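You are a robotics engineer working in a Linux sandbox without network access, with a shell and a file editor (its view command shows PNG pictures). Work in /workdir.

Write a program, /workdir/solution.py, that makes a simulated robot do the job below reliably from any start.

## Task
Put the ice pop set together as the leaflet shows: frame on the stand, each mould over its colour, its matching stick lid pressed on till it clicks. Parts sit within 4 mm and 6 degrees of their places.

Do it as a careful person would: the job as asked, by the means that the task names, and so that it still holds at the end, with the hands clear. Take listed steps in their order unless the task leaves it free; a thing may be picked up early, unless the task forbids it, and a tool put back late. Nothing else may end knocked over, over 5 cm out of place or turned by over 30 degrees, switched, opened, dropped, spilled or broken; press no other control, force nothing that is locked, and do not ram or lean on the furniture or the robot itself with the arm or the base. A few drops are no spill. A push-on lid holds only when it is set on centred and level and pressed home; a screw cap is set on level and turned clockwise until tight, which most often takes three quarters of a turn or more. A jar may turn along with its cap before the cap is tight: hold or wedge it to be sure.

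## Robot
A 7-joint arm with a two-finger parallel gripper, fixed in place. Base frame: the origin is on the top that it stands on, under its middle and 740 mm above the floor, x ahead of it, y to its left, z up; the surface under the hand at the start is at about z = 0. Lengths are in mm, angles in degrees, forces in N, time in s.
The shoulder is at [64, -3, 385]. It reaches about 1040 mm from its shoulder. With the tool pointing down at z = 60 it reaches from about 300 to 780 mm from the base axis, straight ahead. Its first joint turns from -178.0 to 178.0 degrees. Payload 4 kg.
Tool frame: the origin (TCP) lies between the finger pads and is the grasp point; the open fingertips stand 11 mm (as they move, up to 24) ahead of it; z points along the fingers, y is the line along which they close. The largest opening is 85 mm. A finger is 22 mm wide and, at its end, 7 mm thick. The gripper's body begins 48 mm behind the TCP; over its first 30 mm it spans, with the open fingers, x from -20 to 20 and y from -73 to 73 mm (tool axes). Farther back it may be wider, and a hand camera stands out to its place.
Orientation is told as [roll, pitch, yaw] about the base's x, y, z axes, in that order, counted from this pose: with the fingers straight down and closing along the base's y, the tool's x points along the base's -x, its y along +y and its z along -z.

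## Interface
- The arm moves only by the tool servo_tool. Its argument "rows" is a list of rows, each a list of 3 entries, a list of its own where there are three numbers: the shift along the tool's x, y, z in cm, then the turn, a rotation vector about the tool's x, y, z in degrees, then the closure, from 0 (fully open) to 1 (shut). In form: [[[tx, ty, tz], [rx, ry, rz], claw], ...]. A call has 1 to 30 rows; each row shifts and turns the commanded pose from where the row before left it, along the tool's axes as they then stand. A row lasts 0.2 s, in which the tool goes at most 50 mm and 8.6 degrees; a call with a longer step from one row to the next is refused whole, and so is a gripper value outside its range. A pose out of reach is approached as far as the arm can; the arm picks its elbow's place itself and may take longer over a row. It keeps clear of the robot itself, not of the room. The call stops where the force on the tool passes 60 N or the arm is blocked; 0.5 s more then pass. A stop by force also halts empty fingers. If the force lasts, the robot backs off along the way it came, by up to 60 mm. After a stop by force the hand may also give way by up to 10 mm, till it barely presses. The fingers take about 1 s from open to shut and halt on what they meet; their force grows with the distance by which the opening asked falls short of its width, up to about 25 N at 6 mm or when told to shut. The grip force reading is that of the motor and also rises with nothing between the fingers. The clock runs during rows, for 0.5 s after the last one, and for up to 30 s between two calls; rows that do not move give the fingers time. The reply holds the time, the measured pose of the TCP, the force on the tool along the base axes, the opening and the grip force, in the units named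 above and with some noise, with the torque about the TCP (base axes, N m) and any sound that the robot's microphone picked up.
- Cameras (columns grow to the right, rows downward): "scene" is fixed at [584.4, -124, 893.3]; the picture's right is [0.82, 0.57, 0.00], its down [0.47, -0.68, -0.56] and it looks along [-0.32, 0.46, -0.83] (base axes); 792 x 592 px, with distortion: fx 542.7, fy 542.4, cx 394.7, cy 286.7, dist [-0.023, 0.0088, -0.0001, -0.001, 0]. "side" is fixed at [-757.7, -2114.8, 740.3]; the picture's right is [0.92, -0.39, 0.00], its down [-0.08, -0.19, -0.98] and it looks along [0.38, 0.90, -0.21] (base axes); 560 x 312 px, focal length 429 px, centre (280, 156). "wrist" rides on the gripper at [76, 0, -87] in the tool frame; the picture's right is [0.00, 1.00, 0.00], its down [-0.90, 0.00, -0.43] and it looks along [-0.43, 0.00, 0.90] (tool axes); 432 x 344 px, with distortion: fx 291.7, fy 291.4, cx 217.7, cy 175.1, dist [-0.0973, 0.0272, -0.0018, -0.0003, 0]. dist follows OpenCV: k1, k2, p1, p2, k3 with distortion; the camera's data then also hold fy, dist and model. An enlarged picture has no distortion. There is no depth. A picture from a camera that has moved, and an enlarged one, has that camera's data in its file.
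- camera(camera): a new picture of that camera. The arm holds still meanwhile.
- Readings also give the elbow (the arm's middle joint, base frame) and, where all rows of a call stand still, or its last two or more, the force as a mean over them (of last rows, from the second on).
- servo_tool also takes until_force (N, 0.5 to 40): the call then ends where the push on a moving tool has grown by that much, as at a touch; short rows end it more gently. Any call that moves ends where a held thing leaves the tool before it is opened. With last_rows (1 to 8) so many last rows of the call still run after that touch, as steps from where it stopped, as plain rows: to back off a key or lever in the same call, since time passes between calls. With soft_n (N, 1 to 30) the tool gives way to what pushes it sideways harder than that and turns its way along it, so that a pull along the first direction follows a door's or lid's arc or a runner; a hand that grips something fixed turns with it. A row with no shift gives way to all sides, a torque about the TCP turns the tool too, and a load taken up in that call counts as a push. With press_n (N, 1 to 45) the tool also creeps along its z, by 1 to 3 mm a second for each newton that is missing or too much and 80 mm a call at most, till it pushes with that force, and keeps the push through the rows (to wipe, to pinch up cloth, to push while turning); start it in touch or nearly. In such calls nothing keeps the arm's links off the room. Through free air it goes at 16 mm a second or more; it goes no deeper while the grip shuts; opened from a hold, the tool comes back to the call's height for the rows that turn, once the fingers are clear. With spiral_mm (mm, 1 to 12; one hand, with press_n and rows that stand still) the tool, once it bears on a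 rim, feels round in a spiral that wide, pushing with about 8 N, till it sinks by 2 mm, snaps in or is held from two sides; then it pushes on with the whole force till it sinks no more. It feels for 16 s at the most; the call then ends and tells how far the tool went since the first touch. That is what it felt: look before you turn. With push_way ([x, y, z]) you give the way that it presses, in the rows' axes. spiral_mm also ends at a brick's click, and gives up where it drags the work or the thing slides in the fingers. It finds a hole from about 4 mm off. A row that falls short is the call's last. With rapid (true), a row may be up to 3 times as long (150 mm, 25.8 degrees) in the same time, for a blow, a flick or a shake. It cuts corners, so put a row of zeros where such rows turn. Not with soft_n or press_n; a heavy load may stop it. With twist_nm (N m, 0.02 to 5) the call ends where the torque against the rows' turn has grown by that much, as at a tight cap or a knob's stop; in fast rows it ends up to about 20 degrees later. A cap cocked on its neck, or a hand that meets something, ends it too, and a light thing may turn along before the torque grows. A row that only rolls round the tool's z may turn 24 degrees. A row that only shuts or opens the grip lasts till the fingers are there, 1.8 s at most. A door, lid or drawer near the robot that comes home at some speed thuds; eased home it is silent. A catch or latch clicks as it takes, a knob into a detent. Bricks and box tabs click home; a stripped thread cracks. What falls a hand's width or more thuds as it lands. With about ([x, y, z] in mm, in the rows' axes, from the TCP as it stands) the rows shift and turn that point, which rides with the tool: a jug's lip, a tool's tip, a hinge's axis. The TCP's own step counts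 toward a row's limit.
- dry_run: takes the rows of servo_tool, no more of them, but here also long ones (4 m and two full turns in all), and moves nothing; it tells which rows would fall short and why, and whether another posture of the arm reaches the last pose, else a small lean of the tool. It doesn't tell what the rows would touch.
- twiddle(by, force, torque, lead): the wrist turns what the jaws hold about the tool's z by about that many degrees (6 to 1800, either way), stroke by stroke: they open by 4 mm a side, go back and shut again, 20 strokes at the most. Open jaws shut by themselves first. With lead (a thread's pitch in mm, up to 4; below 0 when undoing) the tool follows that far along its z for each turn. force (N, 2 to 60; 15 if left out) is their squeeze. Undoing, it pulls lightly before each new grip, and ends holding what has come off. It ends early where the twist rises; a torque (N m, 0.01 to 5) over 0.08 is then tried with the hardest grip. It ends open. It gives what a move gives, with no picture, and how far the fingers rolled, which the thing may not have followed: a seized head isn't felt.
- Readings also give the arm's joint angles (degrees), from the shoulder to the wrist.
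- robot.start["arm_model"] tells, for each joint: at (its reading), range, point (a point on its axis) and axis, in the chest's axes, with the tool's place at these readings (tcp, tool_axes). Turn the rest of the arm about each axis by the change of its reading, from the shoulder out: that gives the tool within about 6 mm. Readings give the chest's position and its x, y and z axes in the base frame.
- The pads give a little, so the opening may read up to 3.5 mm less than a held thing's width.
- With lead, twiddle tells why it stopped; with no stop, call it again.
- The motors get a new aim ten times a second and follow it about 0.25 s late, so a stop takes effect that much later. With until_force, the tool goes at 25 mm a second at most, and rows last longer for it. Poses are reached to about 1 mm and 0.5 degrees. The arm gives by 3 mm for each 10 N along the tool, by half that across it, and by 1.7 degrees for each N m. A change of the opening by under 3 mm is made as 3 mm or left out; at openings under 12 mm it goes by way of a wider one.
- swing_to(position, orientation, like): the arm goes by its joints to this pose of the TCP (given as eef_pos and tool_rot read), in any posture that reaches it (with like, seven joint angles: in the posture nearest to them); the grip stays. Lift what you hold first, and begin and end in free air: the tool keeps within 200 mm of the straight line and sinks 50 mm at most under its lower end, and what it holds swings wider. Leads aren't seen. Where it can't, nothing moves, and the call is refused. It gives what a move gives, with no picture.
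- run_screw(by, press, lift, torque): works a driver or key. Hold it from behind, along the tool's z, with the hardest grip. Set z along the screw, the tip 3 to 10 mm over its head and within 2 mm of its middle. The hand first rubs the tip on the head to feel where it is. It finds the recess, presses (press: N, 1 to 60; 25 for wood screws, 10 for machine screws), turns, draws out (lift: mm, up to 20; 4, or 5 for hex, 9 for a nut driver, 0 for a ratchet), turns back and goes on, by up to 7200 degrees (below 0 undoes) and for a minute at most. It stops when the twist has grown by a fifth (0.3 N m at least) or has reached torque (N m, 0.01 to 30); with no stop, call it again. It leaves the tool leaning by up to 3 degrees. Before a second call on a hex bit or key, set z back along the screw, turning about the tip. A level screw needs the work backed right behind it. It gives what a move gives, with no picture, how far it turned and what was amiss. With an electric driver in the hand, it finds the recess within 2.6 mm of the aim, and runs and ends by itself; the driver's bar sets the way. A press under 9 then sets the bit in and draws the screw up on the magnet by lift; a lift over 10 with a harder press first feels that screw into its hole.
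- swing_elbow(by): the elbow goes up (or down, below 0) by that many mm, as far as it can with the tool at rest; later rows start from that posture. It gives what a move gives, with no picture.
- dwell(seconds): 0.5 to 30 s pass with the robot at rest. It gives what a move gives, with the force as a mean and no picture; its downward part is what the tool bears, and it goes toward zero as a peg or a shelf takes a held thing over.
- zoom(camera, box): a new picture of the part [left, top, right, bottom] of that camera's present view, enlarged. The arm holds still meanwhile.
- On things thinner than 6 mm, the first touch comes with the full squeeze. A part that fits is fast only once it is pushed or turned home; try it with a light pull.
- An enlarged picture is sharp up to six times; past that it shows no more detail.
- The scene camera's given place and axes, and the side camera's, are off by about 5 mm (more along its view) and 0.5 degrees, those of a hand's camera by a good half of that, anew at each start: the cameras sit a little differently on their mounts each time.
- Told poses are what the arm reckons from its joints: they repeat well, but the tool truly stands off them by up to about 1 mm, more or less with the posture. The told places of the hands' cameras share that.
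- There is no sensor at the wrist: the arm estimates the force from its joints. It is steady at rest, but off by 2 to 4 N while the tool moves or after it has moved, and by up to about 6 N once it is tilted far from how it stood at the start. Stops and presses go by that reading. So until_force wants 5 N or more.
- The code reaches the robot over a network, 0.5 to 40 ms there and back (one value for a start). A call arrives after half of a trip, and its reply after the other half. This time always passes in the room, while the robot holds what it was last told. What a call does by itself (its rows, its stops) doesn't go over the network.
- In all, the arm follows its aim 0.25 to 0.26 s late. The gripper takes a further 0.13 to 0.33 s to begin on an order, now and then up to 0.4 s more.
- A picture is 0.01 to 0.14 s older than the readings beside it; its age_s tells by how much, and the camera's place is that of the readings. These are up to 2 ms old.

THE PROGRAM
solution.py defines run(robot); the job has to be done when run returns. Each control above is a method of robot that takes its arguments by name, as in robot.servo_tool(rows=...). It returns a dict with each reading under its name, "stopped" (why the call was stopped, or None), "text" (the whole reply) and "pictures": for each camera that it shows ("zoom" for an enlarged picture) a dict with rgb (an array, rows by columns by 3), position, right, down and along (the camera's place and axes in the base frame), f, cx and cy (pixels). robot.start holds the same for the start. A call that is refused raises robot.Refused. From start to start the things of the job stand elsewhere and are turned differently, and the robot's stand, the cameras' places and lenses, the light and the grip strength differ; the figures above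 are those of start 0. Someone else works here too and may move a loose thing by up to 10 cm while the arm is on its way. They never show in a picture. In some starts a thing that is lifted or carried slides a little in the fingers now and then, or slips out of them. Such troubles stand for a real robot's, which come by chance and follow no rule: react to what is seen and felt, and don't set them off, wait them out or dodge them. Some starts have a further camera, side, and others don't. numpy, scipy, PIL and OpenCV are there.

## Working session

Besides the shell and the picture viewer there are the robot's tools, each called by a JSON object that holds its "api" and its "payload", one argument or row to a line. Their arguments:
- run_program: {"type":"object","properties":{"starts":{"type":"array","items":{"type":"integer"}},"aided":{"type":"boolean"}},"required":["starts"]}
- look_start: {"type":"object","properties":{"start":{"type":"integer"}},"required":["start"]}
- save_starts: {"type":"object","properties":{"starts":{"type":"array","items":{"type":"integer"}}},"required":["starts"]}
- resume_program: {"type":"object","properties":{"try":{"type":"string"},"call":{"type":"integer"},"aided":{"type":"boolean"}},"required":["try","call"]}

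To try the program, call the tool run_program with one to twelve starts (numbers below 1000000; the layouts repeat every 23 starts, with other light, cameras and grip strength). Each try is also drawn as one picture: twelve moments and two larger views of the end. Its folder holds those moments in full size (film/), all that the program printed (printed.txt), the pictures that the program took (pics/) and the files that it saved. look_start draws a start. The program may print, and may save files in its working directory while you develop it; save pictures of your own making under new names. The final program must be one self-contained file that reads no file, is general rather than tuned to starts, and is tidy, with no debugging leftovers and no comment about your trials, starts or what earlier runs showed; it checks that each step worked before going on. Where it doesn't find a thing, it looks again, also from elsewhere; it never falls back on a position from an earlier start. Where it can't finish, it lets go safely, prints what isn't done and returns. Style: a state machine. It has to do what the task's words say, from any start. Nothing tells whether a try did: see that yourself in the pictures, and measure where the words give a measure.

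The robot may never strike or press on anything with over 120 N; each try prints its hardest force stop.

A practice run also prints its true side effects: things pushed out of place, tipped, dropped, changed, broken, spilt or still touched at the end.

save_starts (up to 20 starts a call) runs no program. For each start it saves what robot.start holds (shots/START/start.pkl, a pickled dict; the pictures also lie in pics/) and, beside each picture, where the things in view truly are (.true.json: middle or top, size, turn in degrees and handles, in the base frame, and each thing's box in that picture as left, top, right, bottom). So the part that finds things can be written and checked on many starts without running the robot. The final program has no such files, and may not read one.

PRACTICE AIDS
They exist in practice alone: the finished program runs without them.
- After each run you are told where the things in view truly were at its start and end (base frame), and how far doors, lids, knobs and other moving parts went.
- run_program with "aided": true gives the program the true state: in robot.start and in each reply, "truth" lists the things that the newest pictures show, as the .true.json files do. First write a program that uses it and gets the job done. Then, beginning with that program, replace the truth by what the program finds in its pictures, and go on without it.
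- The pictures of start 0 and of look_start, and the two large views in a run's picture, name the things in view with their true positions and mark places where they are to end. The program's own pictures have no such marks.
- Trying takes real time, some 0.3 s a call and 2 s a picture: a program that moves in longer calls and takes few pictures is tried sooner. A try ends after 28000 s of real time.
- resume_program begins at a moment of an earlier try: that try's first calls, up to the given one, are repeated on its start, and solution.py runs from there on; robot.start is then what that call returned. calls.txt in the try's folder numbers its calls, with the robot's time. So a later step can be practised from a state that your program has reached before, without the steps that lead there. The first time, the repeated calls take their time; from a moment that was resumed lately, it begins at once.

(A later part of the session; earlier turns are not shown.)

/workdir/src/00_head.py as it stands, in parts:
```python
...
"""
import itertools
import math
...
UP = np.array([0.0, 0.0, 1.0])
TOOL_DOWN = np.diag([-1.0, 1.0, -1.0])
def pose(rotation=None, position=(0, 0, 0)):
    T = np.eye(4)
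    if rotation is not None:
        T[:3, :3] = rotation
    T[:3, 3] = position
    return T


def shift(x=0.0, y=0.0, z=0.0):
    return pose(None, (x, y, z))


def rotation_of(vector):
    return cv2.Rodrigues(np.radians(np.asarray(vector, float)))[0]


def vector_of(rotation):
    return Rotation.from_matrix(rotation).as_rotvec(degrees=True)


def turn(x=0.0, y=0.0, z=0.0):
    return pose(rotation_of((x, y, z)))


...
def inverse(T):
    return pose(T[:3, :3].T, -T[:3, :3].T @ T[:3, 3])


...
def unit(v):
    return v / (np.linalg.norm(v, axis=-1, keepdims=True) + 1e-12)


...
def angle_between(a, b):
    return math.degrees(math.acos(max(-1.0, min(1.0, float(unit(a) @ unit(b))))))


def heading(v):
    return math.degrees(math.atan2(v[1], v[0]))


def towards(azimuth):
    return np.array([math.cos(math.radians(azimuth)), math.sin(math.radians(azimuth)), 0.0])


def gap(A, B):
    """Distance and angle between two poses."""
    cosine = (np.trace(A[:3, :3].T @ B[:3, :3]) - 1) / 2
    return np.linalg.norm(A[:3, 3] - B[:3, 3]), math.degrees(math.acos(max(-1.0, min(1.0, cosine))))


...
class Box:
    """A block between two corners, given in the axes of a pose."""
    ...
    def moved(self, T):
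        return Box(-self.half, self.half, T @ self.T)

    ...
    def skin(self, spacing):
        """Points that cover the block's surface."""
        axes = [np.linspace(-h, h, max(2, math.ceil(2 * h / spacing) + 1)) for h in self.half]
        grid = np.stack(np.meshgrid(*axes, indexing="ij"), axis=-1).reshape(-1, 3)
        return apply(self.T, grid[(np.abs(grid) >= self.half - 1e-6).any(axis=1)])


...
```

View /workdir/dev/g.png

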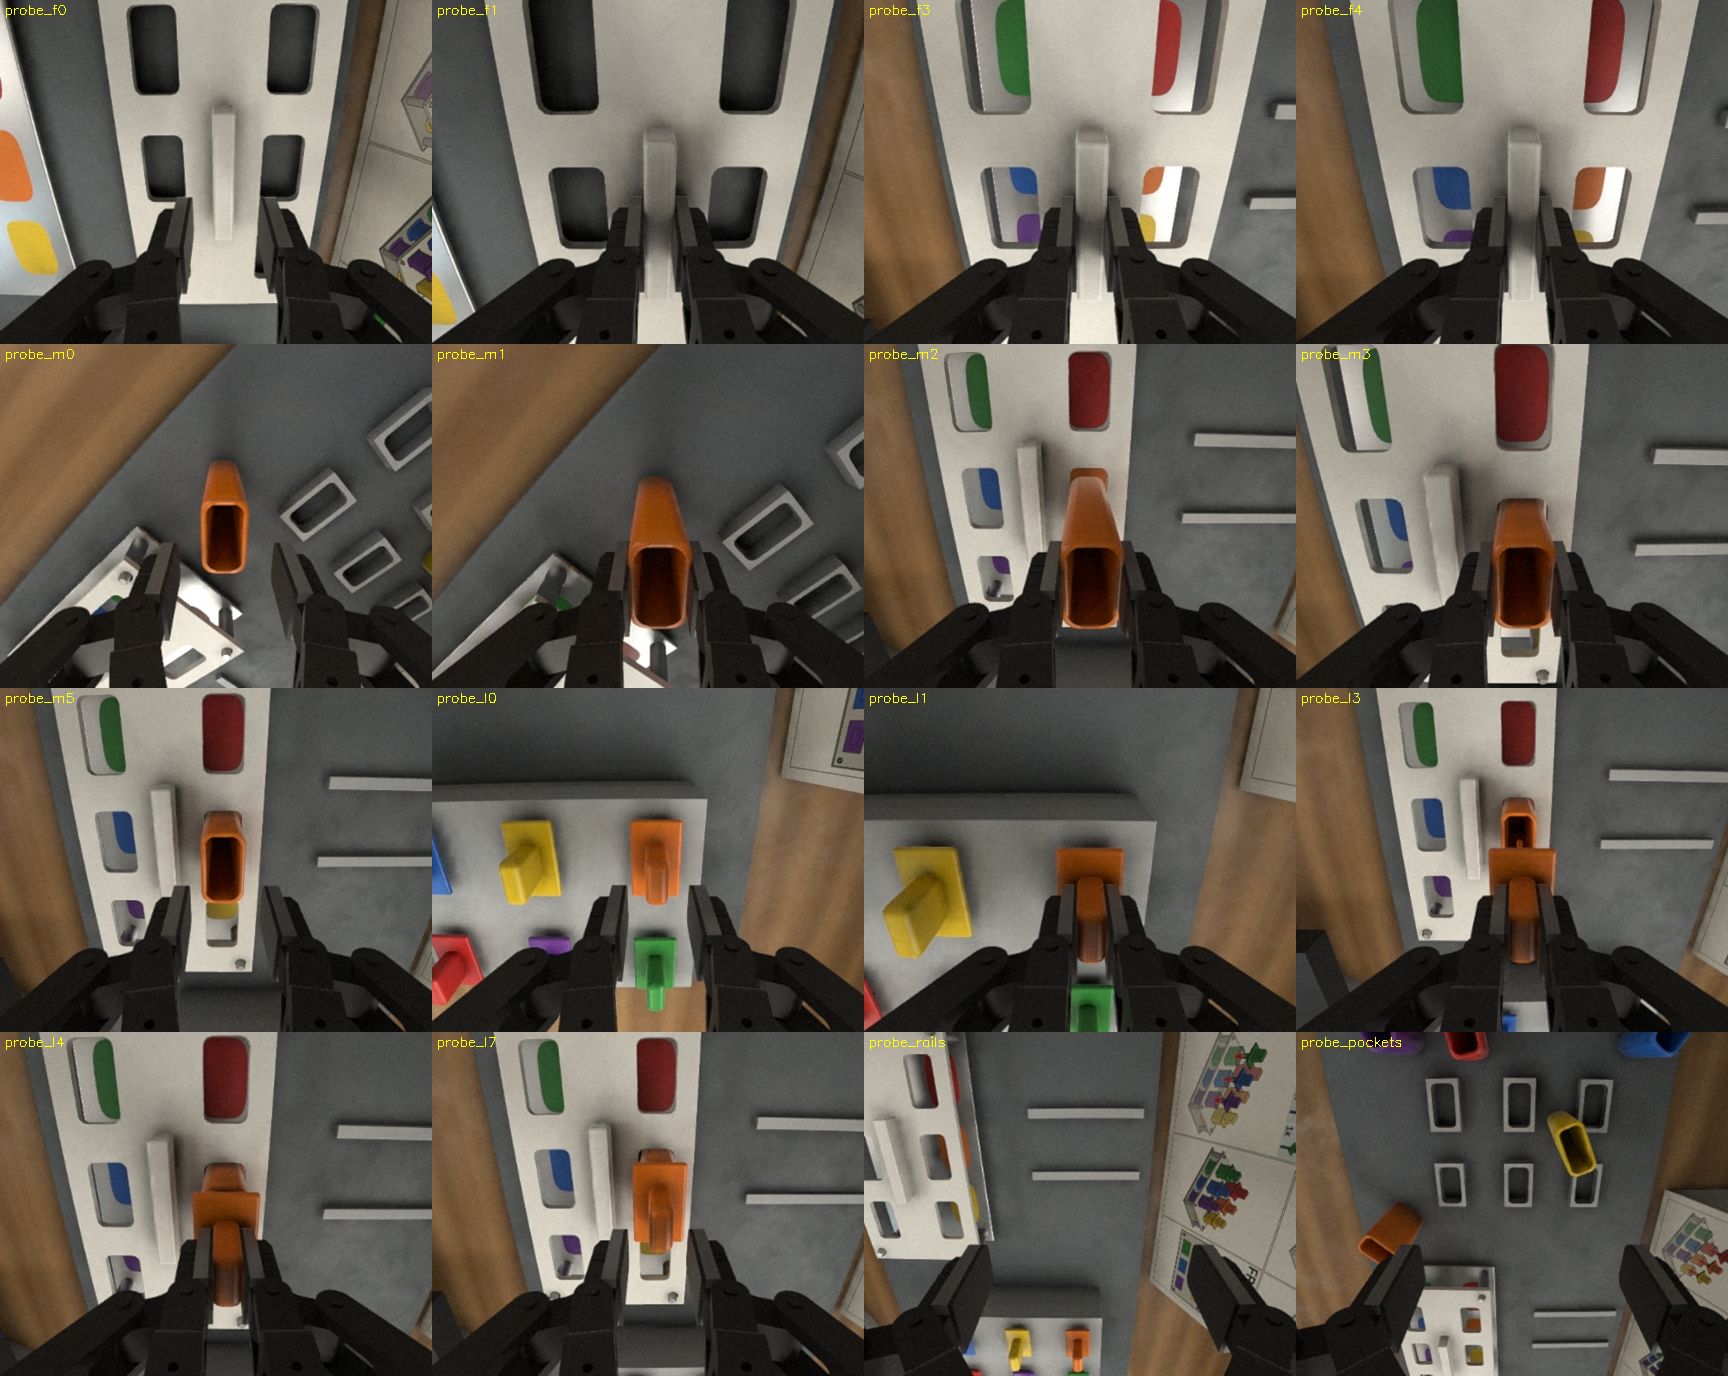

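```bash
cd /workdir; sed -i 's/^import itertools$/import functools\nimport itertools/' src/00_head.py
cat >> src/00_head.py <<'E'

def clearance(points, boxes, enough=20.0):
    """The least distance between the points and the blocks; more than enough is not told apart."""
    least, low, high = enough, points.min(axis=0), points.max(axis=0)
    for box in boxes:
        middle, extent = box.T[:3, 3], np.abs(box.T[:3, :3]) @ box.half + least
        if (middle + extent > low).all() and (middle - extent < high).all():
            near = points[points[:, 2] < middle[2] + extent[2]]
            near = near[(np.abs(near - middle) < extent).all(axis=1)]
            if len(near):
                least = min(least, box.distance(near).min())
                if least < 0:
                    break
    return least

E
cat > src/30_arm.py <<'E'

# ------------------------------------------------------------------------ the hand and the arm

SHOULDER = np.array([60.0, 0.0, 385.0])
UPPER_ARM, FOREARM, HAND_LENGTH = 421.0, 314.0, 309.5
WIDEST = 85.3


class Setback(Exception):
    """A step did not work; the state machine recovers and tries anew."""


def fingertip(width):
    """How far the fingertips stand ahead of the TCP."""
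    return math.sqrt(57 ** 2 - (width / 2 - 5) ** 2) - 32.4


def finger_boxes(width):
    """The fingers and the palm at an opening, in the tool's axes."""
    tip, inner = fingertip(width), width / 2
    knee, root = np.array([0, inner + 26, tip - 52]), np.array([0, 63, -88])
    link = pose(rotation_of((heading((knee - root)[1:]), 0, 0)), root)
    finger = [Box((-11, inner, tip - 38), (11, inner + 7, tip)),
              Box((-7.5, inner + 7, tip - 42), (7.5, inner + 14, tip - 6.5)),
              Box((-19, inner, tip - 60), (19, inner + 32, tip - 40)),
              Box((-14, -6, -6), (14, np.linalg.norm(knee - root), 6), link)]
    return finger + [box.moved(turn(z=180)) for box in finger] + [Box((-20, -36, -85), (20, 36, -48))]


@functools.cache
def hand_skin(width):
    """Points that cover the whole hand with its camera, in the tool's axes."""
    body = [Box((-38, -42, -140), (38, 42, -80)), Box((-40, -40, -HAND_LENGTH - 40), (40, 40, -140)),
            Box((-54, -15, -122), (-32, 15, -82)), Box((66, -14, -115), (100, 14, -80)),
            Box((35, -48, -175), (80, 48, -125))]
    return np.vstack([box.skin(7.5 if box.half.min() < 5 else 13) for box in finger_boxes(width)]
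                     + [box.skin(20) for box in body])


def posture(T):
    """A tool pose in the arm's terms: the wrist's azimuth and radius, the TCP's height, the tool's
    lean about two level axes, and its spin, which is zero with the camera on the far side."""
    wrist = T[:3, 3] - HAND_LENGTH * T[:3, 2] - SHOULDER
    rotation = rotation_of((0, 0, -heading(wrist))) @ T[:3, :3]
    lean = unit(np.cross(-UP, rotation[:, 2])) * angle_between(-UP, rotation[:, 2])
    spin = heading(rotation_of(-lean) @ rotation[:, 0])
    return np.array([heading(wrist), math.hypot(*wrist[:2]), T[2, 3], lean[0], lean[1], spin])


def pose_of(azimuth, radius, height, lean_x, lean_y, spin):
    """The tool pose that belongs to a posture."""
    T = turn(z=azimuth) @ turn(lean_x, lean_y) @ turn(z=spin + 180) @ pose(TOOL_DOWN)
    T[:3, 3] = SHOULDER + radius * towards(azimuth) + HAND_LENGTH * T[:3, 2]
    T[2, 3] = height
    return T


def strain(T):
    """How awkward a tool pose is for the arm; infinite where it is out of reach."""
    line = T[:3, 3] - HAND_LENGTH * T[:3, 2] - SHOULDER
    span = np.linalg.norm(line)
    if not 250 < span < 727 or math.hypot(*line[:2]) < 170 or abs(heading(line)) > 110:
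        return math.inf
    along = (UPPER_ARM ** 2 - FOREARM ** 2 + span ** 2) / (2 * span)
    elbow = unit(line) * along + unit(UP - line * line[2] / span ** 2) * math.sqrt(UPPER_ARM ** 2 - along ** 2)
    spin = abs(posture(T)[5])
    if angle_between(line - elbow, T[:3, 2]) > 108 or spin > 150:
        return math.inf
    return 0.4 * max(0, span - 695) + 0.3 * max(0, 270 - span) + 0.02 * spin + 0.3 * max(0, spin - 100)


def lifted(T, rise):
    return shift(z=rise) @ T


def glide(A, B, step, turn_step=7.5):
    """Poses on a straight line from A to B."""
    distance, angle = gap(A, B)
    count = max(1, math.ceil(distance / step), math.ceil(angle / turn_step))
    way, spin = B[:3, 3] - A[:3, 3], vector_of(A[:3, :3].T @ B[:3, :3])
    return [pose(A[:3, :3] @ rotation_of(spin * k / count), A[:3, 3] + way * k / count) for k in range(1, count + 1)]


def swing(A, B, step=40.0, turn_step=7.5):
    """Poses from A to B on which the wrist goes round the shoulder and does not wind up."""
    start, end = posture(A), posture(B)
    count = 4
    while True:
        poses = [pose_of(*(start + (end - start) * k / count)) for k in range(count + 1)]
        longest = np.max([np.divide(gap(a, b), (step, turn_step)) for a, b in itertools.pairwise(poses)])
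        if longest <= 1:
            return poses[1:]
        count = math.ceil(count * longest)


class Arm:
    """The robot's motions. aim is the commanded pose and T the measured one."""

    def __init__(self, robot):
        self.robot, self.claw, self.holding, self.heard = robot, 0.0, False, ""
        self.read(robot.start)
        self.aim = self.T

    def read(self, reply):
        rotation = Rotation.from_euler("xyz", reply["tool_rot"], degrees=True).as_matrix()
        self.T = pose(rotation @ TOOL_DOWN, reply["eef_pos"])
        self.width, self.joints = reply["grip_width"], reply["joint angles"]
        self.force = np.array(reply.get("mean force", reply["force"]), float)
        self.heard += str(reply.get("heard", ""))
        self.reply = reply

    def send(self, poses, **options):
        """Go through the poses; tells whether the motion was stopped on the way."""
        for first in range(0, len(poses), 30):
            rows = []
            for T in poses[first:first + 30]:
                step, self.aim = inverse(self.aim) @ T, T
                rows.append([(step[:3, 3] / 10).tolist(), vector_of(step[:3, :3]).tolist(), self.claw])
            self.read(self.robot.servo_tool(rows=rows, **options))
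            if self.reply["stopped"]:
                self.aim = self.T
                return True
        return False

    def move(self, poses):
        """A motion through free air."""
        trust = 0.7 if gap(self.aim, poses[-1])[0] > 100 else 0.3
        stopped = self.send(poses)
        distance, angle = gap(self.aim, self.T)
        if stopped or distance > 4 or angle > 2:
            self.aim = self.T
            raise Setback("the arm did not get to its pose")
        drift = vector_of(self.aim[:3, :3].T @ self.T[:3, :3])
        self.aim = pose(self.aim[:3, :3] @ rotation_of(0.25 * drift),
                        self.aim[:3, 3] + trust * (self.T[:3, 3] - self.aim[:3, 3]))

E
cat > dev/run_tour.py <<'E'
def run(robot):
    a=Arm(robot)
    def P(x,y,z,yaw,lean=(0,0)): return shift(x,y,z)@turn(*lean)@turn(z=yaw)@pose(TOOL_DOWN)
    tour=[P(370,85,200,-90),P(295,0,200,-90,(20,0)),P(295,0,150,-90,(20,0)),P(239,152,200,-90,(-20,0)),P(239,152,150,-90,(-20,0)),P(245,-50,160,90,(25,0)),P(189,202,160,-90,(-25,0)),
      P(245,50,160,-90,(-25,0)),P(189,202,160,-90,(-10,0)),P(450,760,160,-120,(35,-20)),P(311,320,160,-90,(30,0)),P(420,180,160,-135,(30,-30)),P(420,180,160,-135,(-30,30)),P(311,220,160,-90),P(245,50,160,180,(0,15)),P(239,220,160,180,(0,15)),P(400,100,160,-90,(45,0)),P(400,100,160,-90,(-45,0)),P(370,85,200,-90),P(300,500,200,-90)]
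    for T in tour:
        print(np.round(posture(T)),'strain',round(strain(T),1),end=' ')
        if strain(T)==math.inf: print(); continue
        try: a.move(swing(a.aim,T))
        except Setback as e: print('SETBACK',a.reply['text'][-200:])
        print(np.round(a.joints),np.round(a.reply['elbow']),np.round(gap(T,a.T),1),np.round(a.force),a.reply['t'])
E
cat src/00_head.py src/30_arm.py dev/run_tour.py > solution.py; python -c "import solution"
```

```text
(no output)
```

{"api": "run_program", "payload": {
  "starts": [3],
  "aided": true
}}

```text
start 3: the program ran to its end; ended at 54 s after 19 calls; force stops 0; side effects: none; picture: runs/007_start3/film.png
truly, at the start (base frame, mm): white frame middle [455.0, 220.0, 34.0], turned -90.0 degrees; red pop mould middle [370.0, 455.0, 57.0], turned -90.0 degrees; orange pop mould middle [196.0, 472.0, 57.0], turned -137.0 degrees; yellow pop mould middle [526.0, 459.0, 57.0], turned 162.0 degrees; green pop mould middle [438.0, 601.0, 57.0], turned -74.0 degrees; blue pop mould middle [336.0, 617.0, 57.0], turned 61.0 degrees; purple pop mould middle [261.0, 617.0, 57.0], turned -142.0 degrees; red stick lid middle [295.0, -100.0, 66.0], turned -90.0 degrees; orange stick lid middle [445.0, -15.0, 66.0], turned -90.0 degrees; yellow stick lid middle [370.0, -15.0, 66.0], turned -90.0 degrees; green stick lid middle [445.0, -100.0, 66.0], turned -90.0 degrees; blue stick lid middle [295.0, -15.0, 66.0], turned -90.0 degrees; purple stick lid middle [370.0, -100.0, 66.0], turned -90.0 degrees; steel stand middle [275.0, 220.0, 43.0], turned -90.0 degrees
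truly, at the end (base frame, mm): white frame middle [455.0, 220.0, 34.0], turned -90.0 degrees; red pop mould middle [370.0, 455.0, 57.0], turned -90.0 degrees; orange pop mould middle [196.0, 472.0, 57.0], turned -137.0 degrees; yellow pop mould middle [526.0, 459.0, 57.0], turned 162.0 degrees; green pop mould middle [438.0, 601.0, 57.0], turned -74.0 degrees; blue pop mould middle [336.0, 617.0, 57.0], turned 61.0 degrees; purple pop mould middle [261.0, 617.0, 57.0], turned -142.0 degrees; red stick lid middle [295.0, -100.0, 66.0], turned -90.0 degrees; orange stick lid middle [445.0, -15.0, 66.0], turned -90.0 degrees; yellow stick lid middle [370.0, -15.0, 66.0], turned -90.0 degrees; green stick lid middle [445.0, -100.0, 66.0], turned -90.0 degrees; blue stick lid middle [295.0, -15.0, 66.0], turned -90.0 degrees; purple stick lid middle [370.0, -100.0, 66.0], turned -90.0 degrees; steel stand middle [275.0, 220.0, 43.0], turned -90.0 degrees; grey prep board middle [350.0, 220.0, 36.0], turned -90.0 degrees
[ 15. 321. 200.   0.  -0.  75.] strain 1.5 [ 29.  22.  18. 127. -12.  33.  88.] [201.  71. 775.] [1.6 0.4] [ 0. -1.  1.] 3.6
[-24. 258. 200.  18.   8. 114.] strain 6.6 [-26.  19.  -2. 139. -32.  35. 143.] [183. -65. 782.] [0.4 0.3] [ 0. -1.  1.] 5.1
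[-24. 258. 150.  18.   8. 114.] strain 8.4 [-30.  30.  -8. 141. -41.  22. 153.] [ 238. -111.  750.] [0.9 0.3] [-1. -0.  1.] 6.4
[ 55. 314. 200. -11.  16.  35.] strain 0.7 [ 87.  28.  43. 130.  -6.  43.  49.] [ 76. 200. 755.] [0.4 0.6] [ 0. -3.  1.] 9.0
[ 55. 314. 150. -11.  16.  35.] strain 0.7 [ 82.  36.  37. 132. -13.  34.  54.] [102. 247. 723.] [1.4 0.2] [ 0. -0.  1.] 10.3
[-44. 259. 160.  18.  17. -46.] strain 2.5 [ -2.  44.  63. 143. -58.  62.  25.] [355. -18. 684.] [0.6 0.2] [-0.  1.  1.] 15.8
[ 69. 357. 160.  -9.  23.  21.] strain 0.4 [ 93.  38.  33. 124. -10.  46.  37.] [ 53. 260. 716.] [1.2 0.4] [ 0. -1.  0.] 21.4
[ 44. 259. 160. -18.  17.  46.] strain 2.5 [ 73.  34.  39. 142.  -2.  26.  56.] [137. 224. 733.] [0.5 0.2] [ 1.  0. -0.] 22.9
[ 63. 286. 160.  -5.   9.  27.] strain 0.5 [ 85.  28.  28. 136. -15.  29.  46.] [ 85. 198. 755.] [1.  0.3] [ 1. -2.  1.] 24.4
[ 64. 654. 160.  -2. -40.  -4.] strain 0.1 [ 72.  67.  24.  55. -41.  23.  22.] [183. 369. 546.] [1.1 0.5] [-0. -0.  1.] 28.1
[ 33. 301. 160.  25. -16.  57.] strain 1.1 [  3.  42. -42. 133. -20.  -5.  78.] [340.   7. 699.] [0.8 0.1] [ 0.  0. -1.] 31.6
[  9. 215. 160.  25. -34.  36.] strain inf 
[ 33. 604. 160.  -9.  41.  12.] strain 0.2 [41. 61. 17. 71. -3. 91. 19.] [341. 238. 588.] [1.2 0.1] [1. 1. 1.] 34.5
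[ 41. 334. 160.   0.  -0.  49.] strain 1.0 [ 41.  29.   0. 126.  -0.  25.  49.] [215. 128. 754.] [0.7 0.1] [ 1.  0. -1.] 36.8
[ 11. 270. 160.   3.  15. -11.] strain 0.2 [ 28.  27.  23. 139. -22.  33.  14.] [236.  85. 758.] [0.4 0.3] [ 1. -0.  0.] 40.0
[ 40. 340. 160.  10.  11. -40.] strain 0.8 [ 54.  31.  18. 126. -29.  40. -12.] [195. 174. 743.] [1.2 0.2] [ 0.  1. -0.] 41.6
[-19. 360. 160.  42.  15. 109.] strain 5.0 [-42.  50. -33. 122. -36.  32. 140.] [ 294. -221.  655.] [1.4 0.3] [-1.  2.  1.] 45.6
[ 43. 466. 160. -33.  31.  47.] strain 0.9 [ 56.  51.  20. 103.  21.  60.  35.] [248. 267. 650.] [0.6 0. ] [ 1. -2.  1.] 49.2
[ 15. 321. 200.   0.  -0.  75.] strain 1.5 [ 16.  21.   1. 127.  -1.  32.  76.] [209.  37. 777.] [0.9 0.4] [-1. -1. -0.] 51.1
[ 64. 555. 200.   0.  -0.  26.] strain 0.5 [66. 44.  3. 79. -2. 56. 28.] [185. 267. 685.] [1.1 0.3] [-0. -1. -0.] 54.4
```

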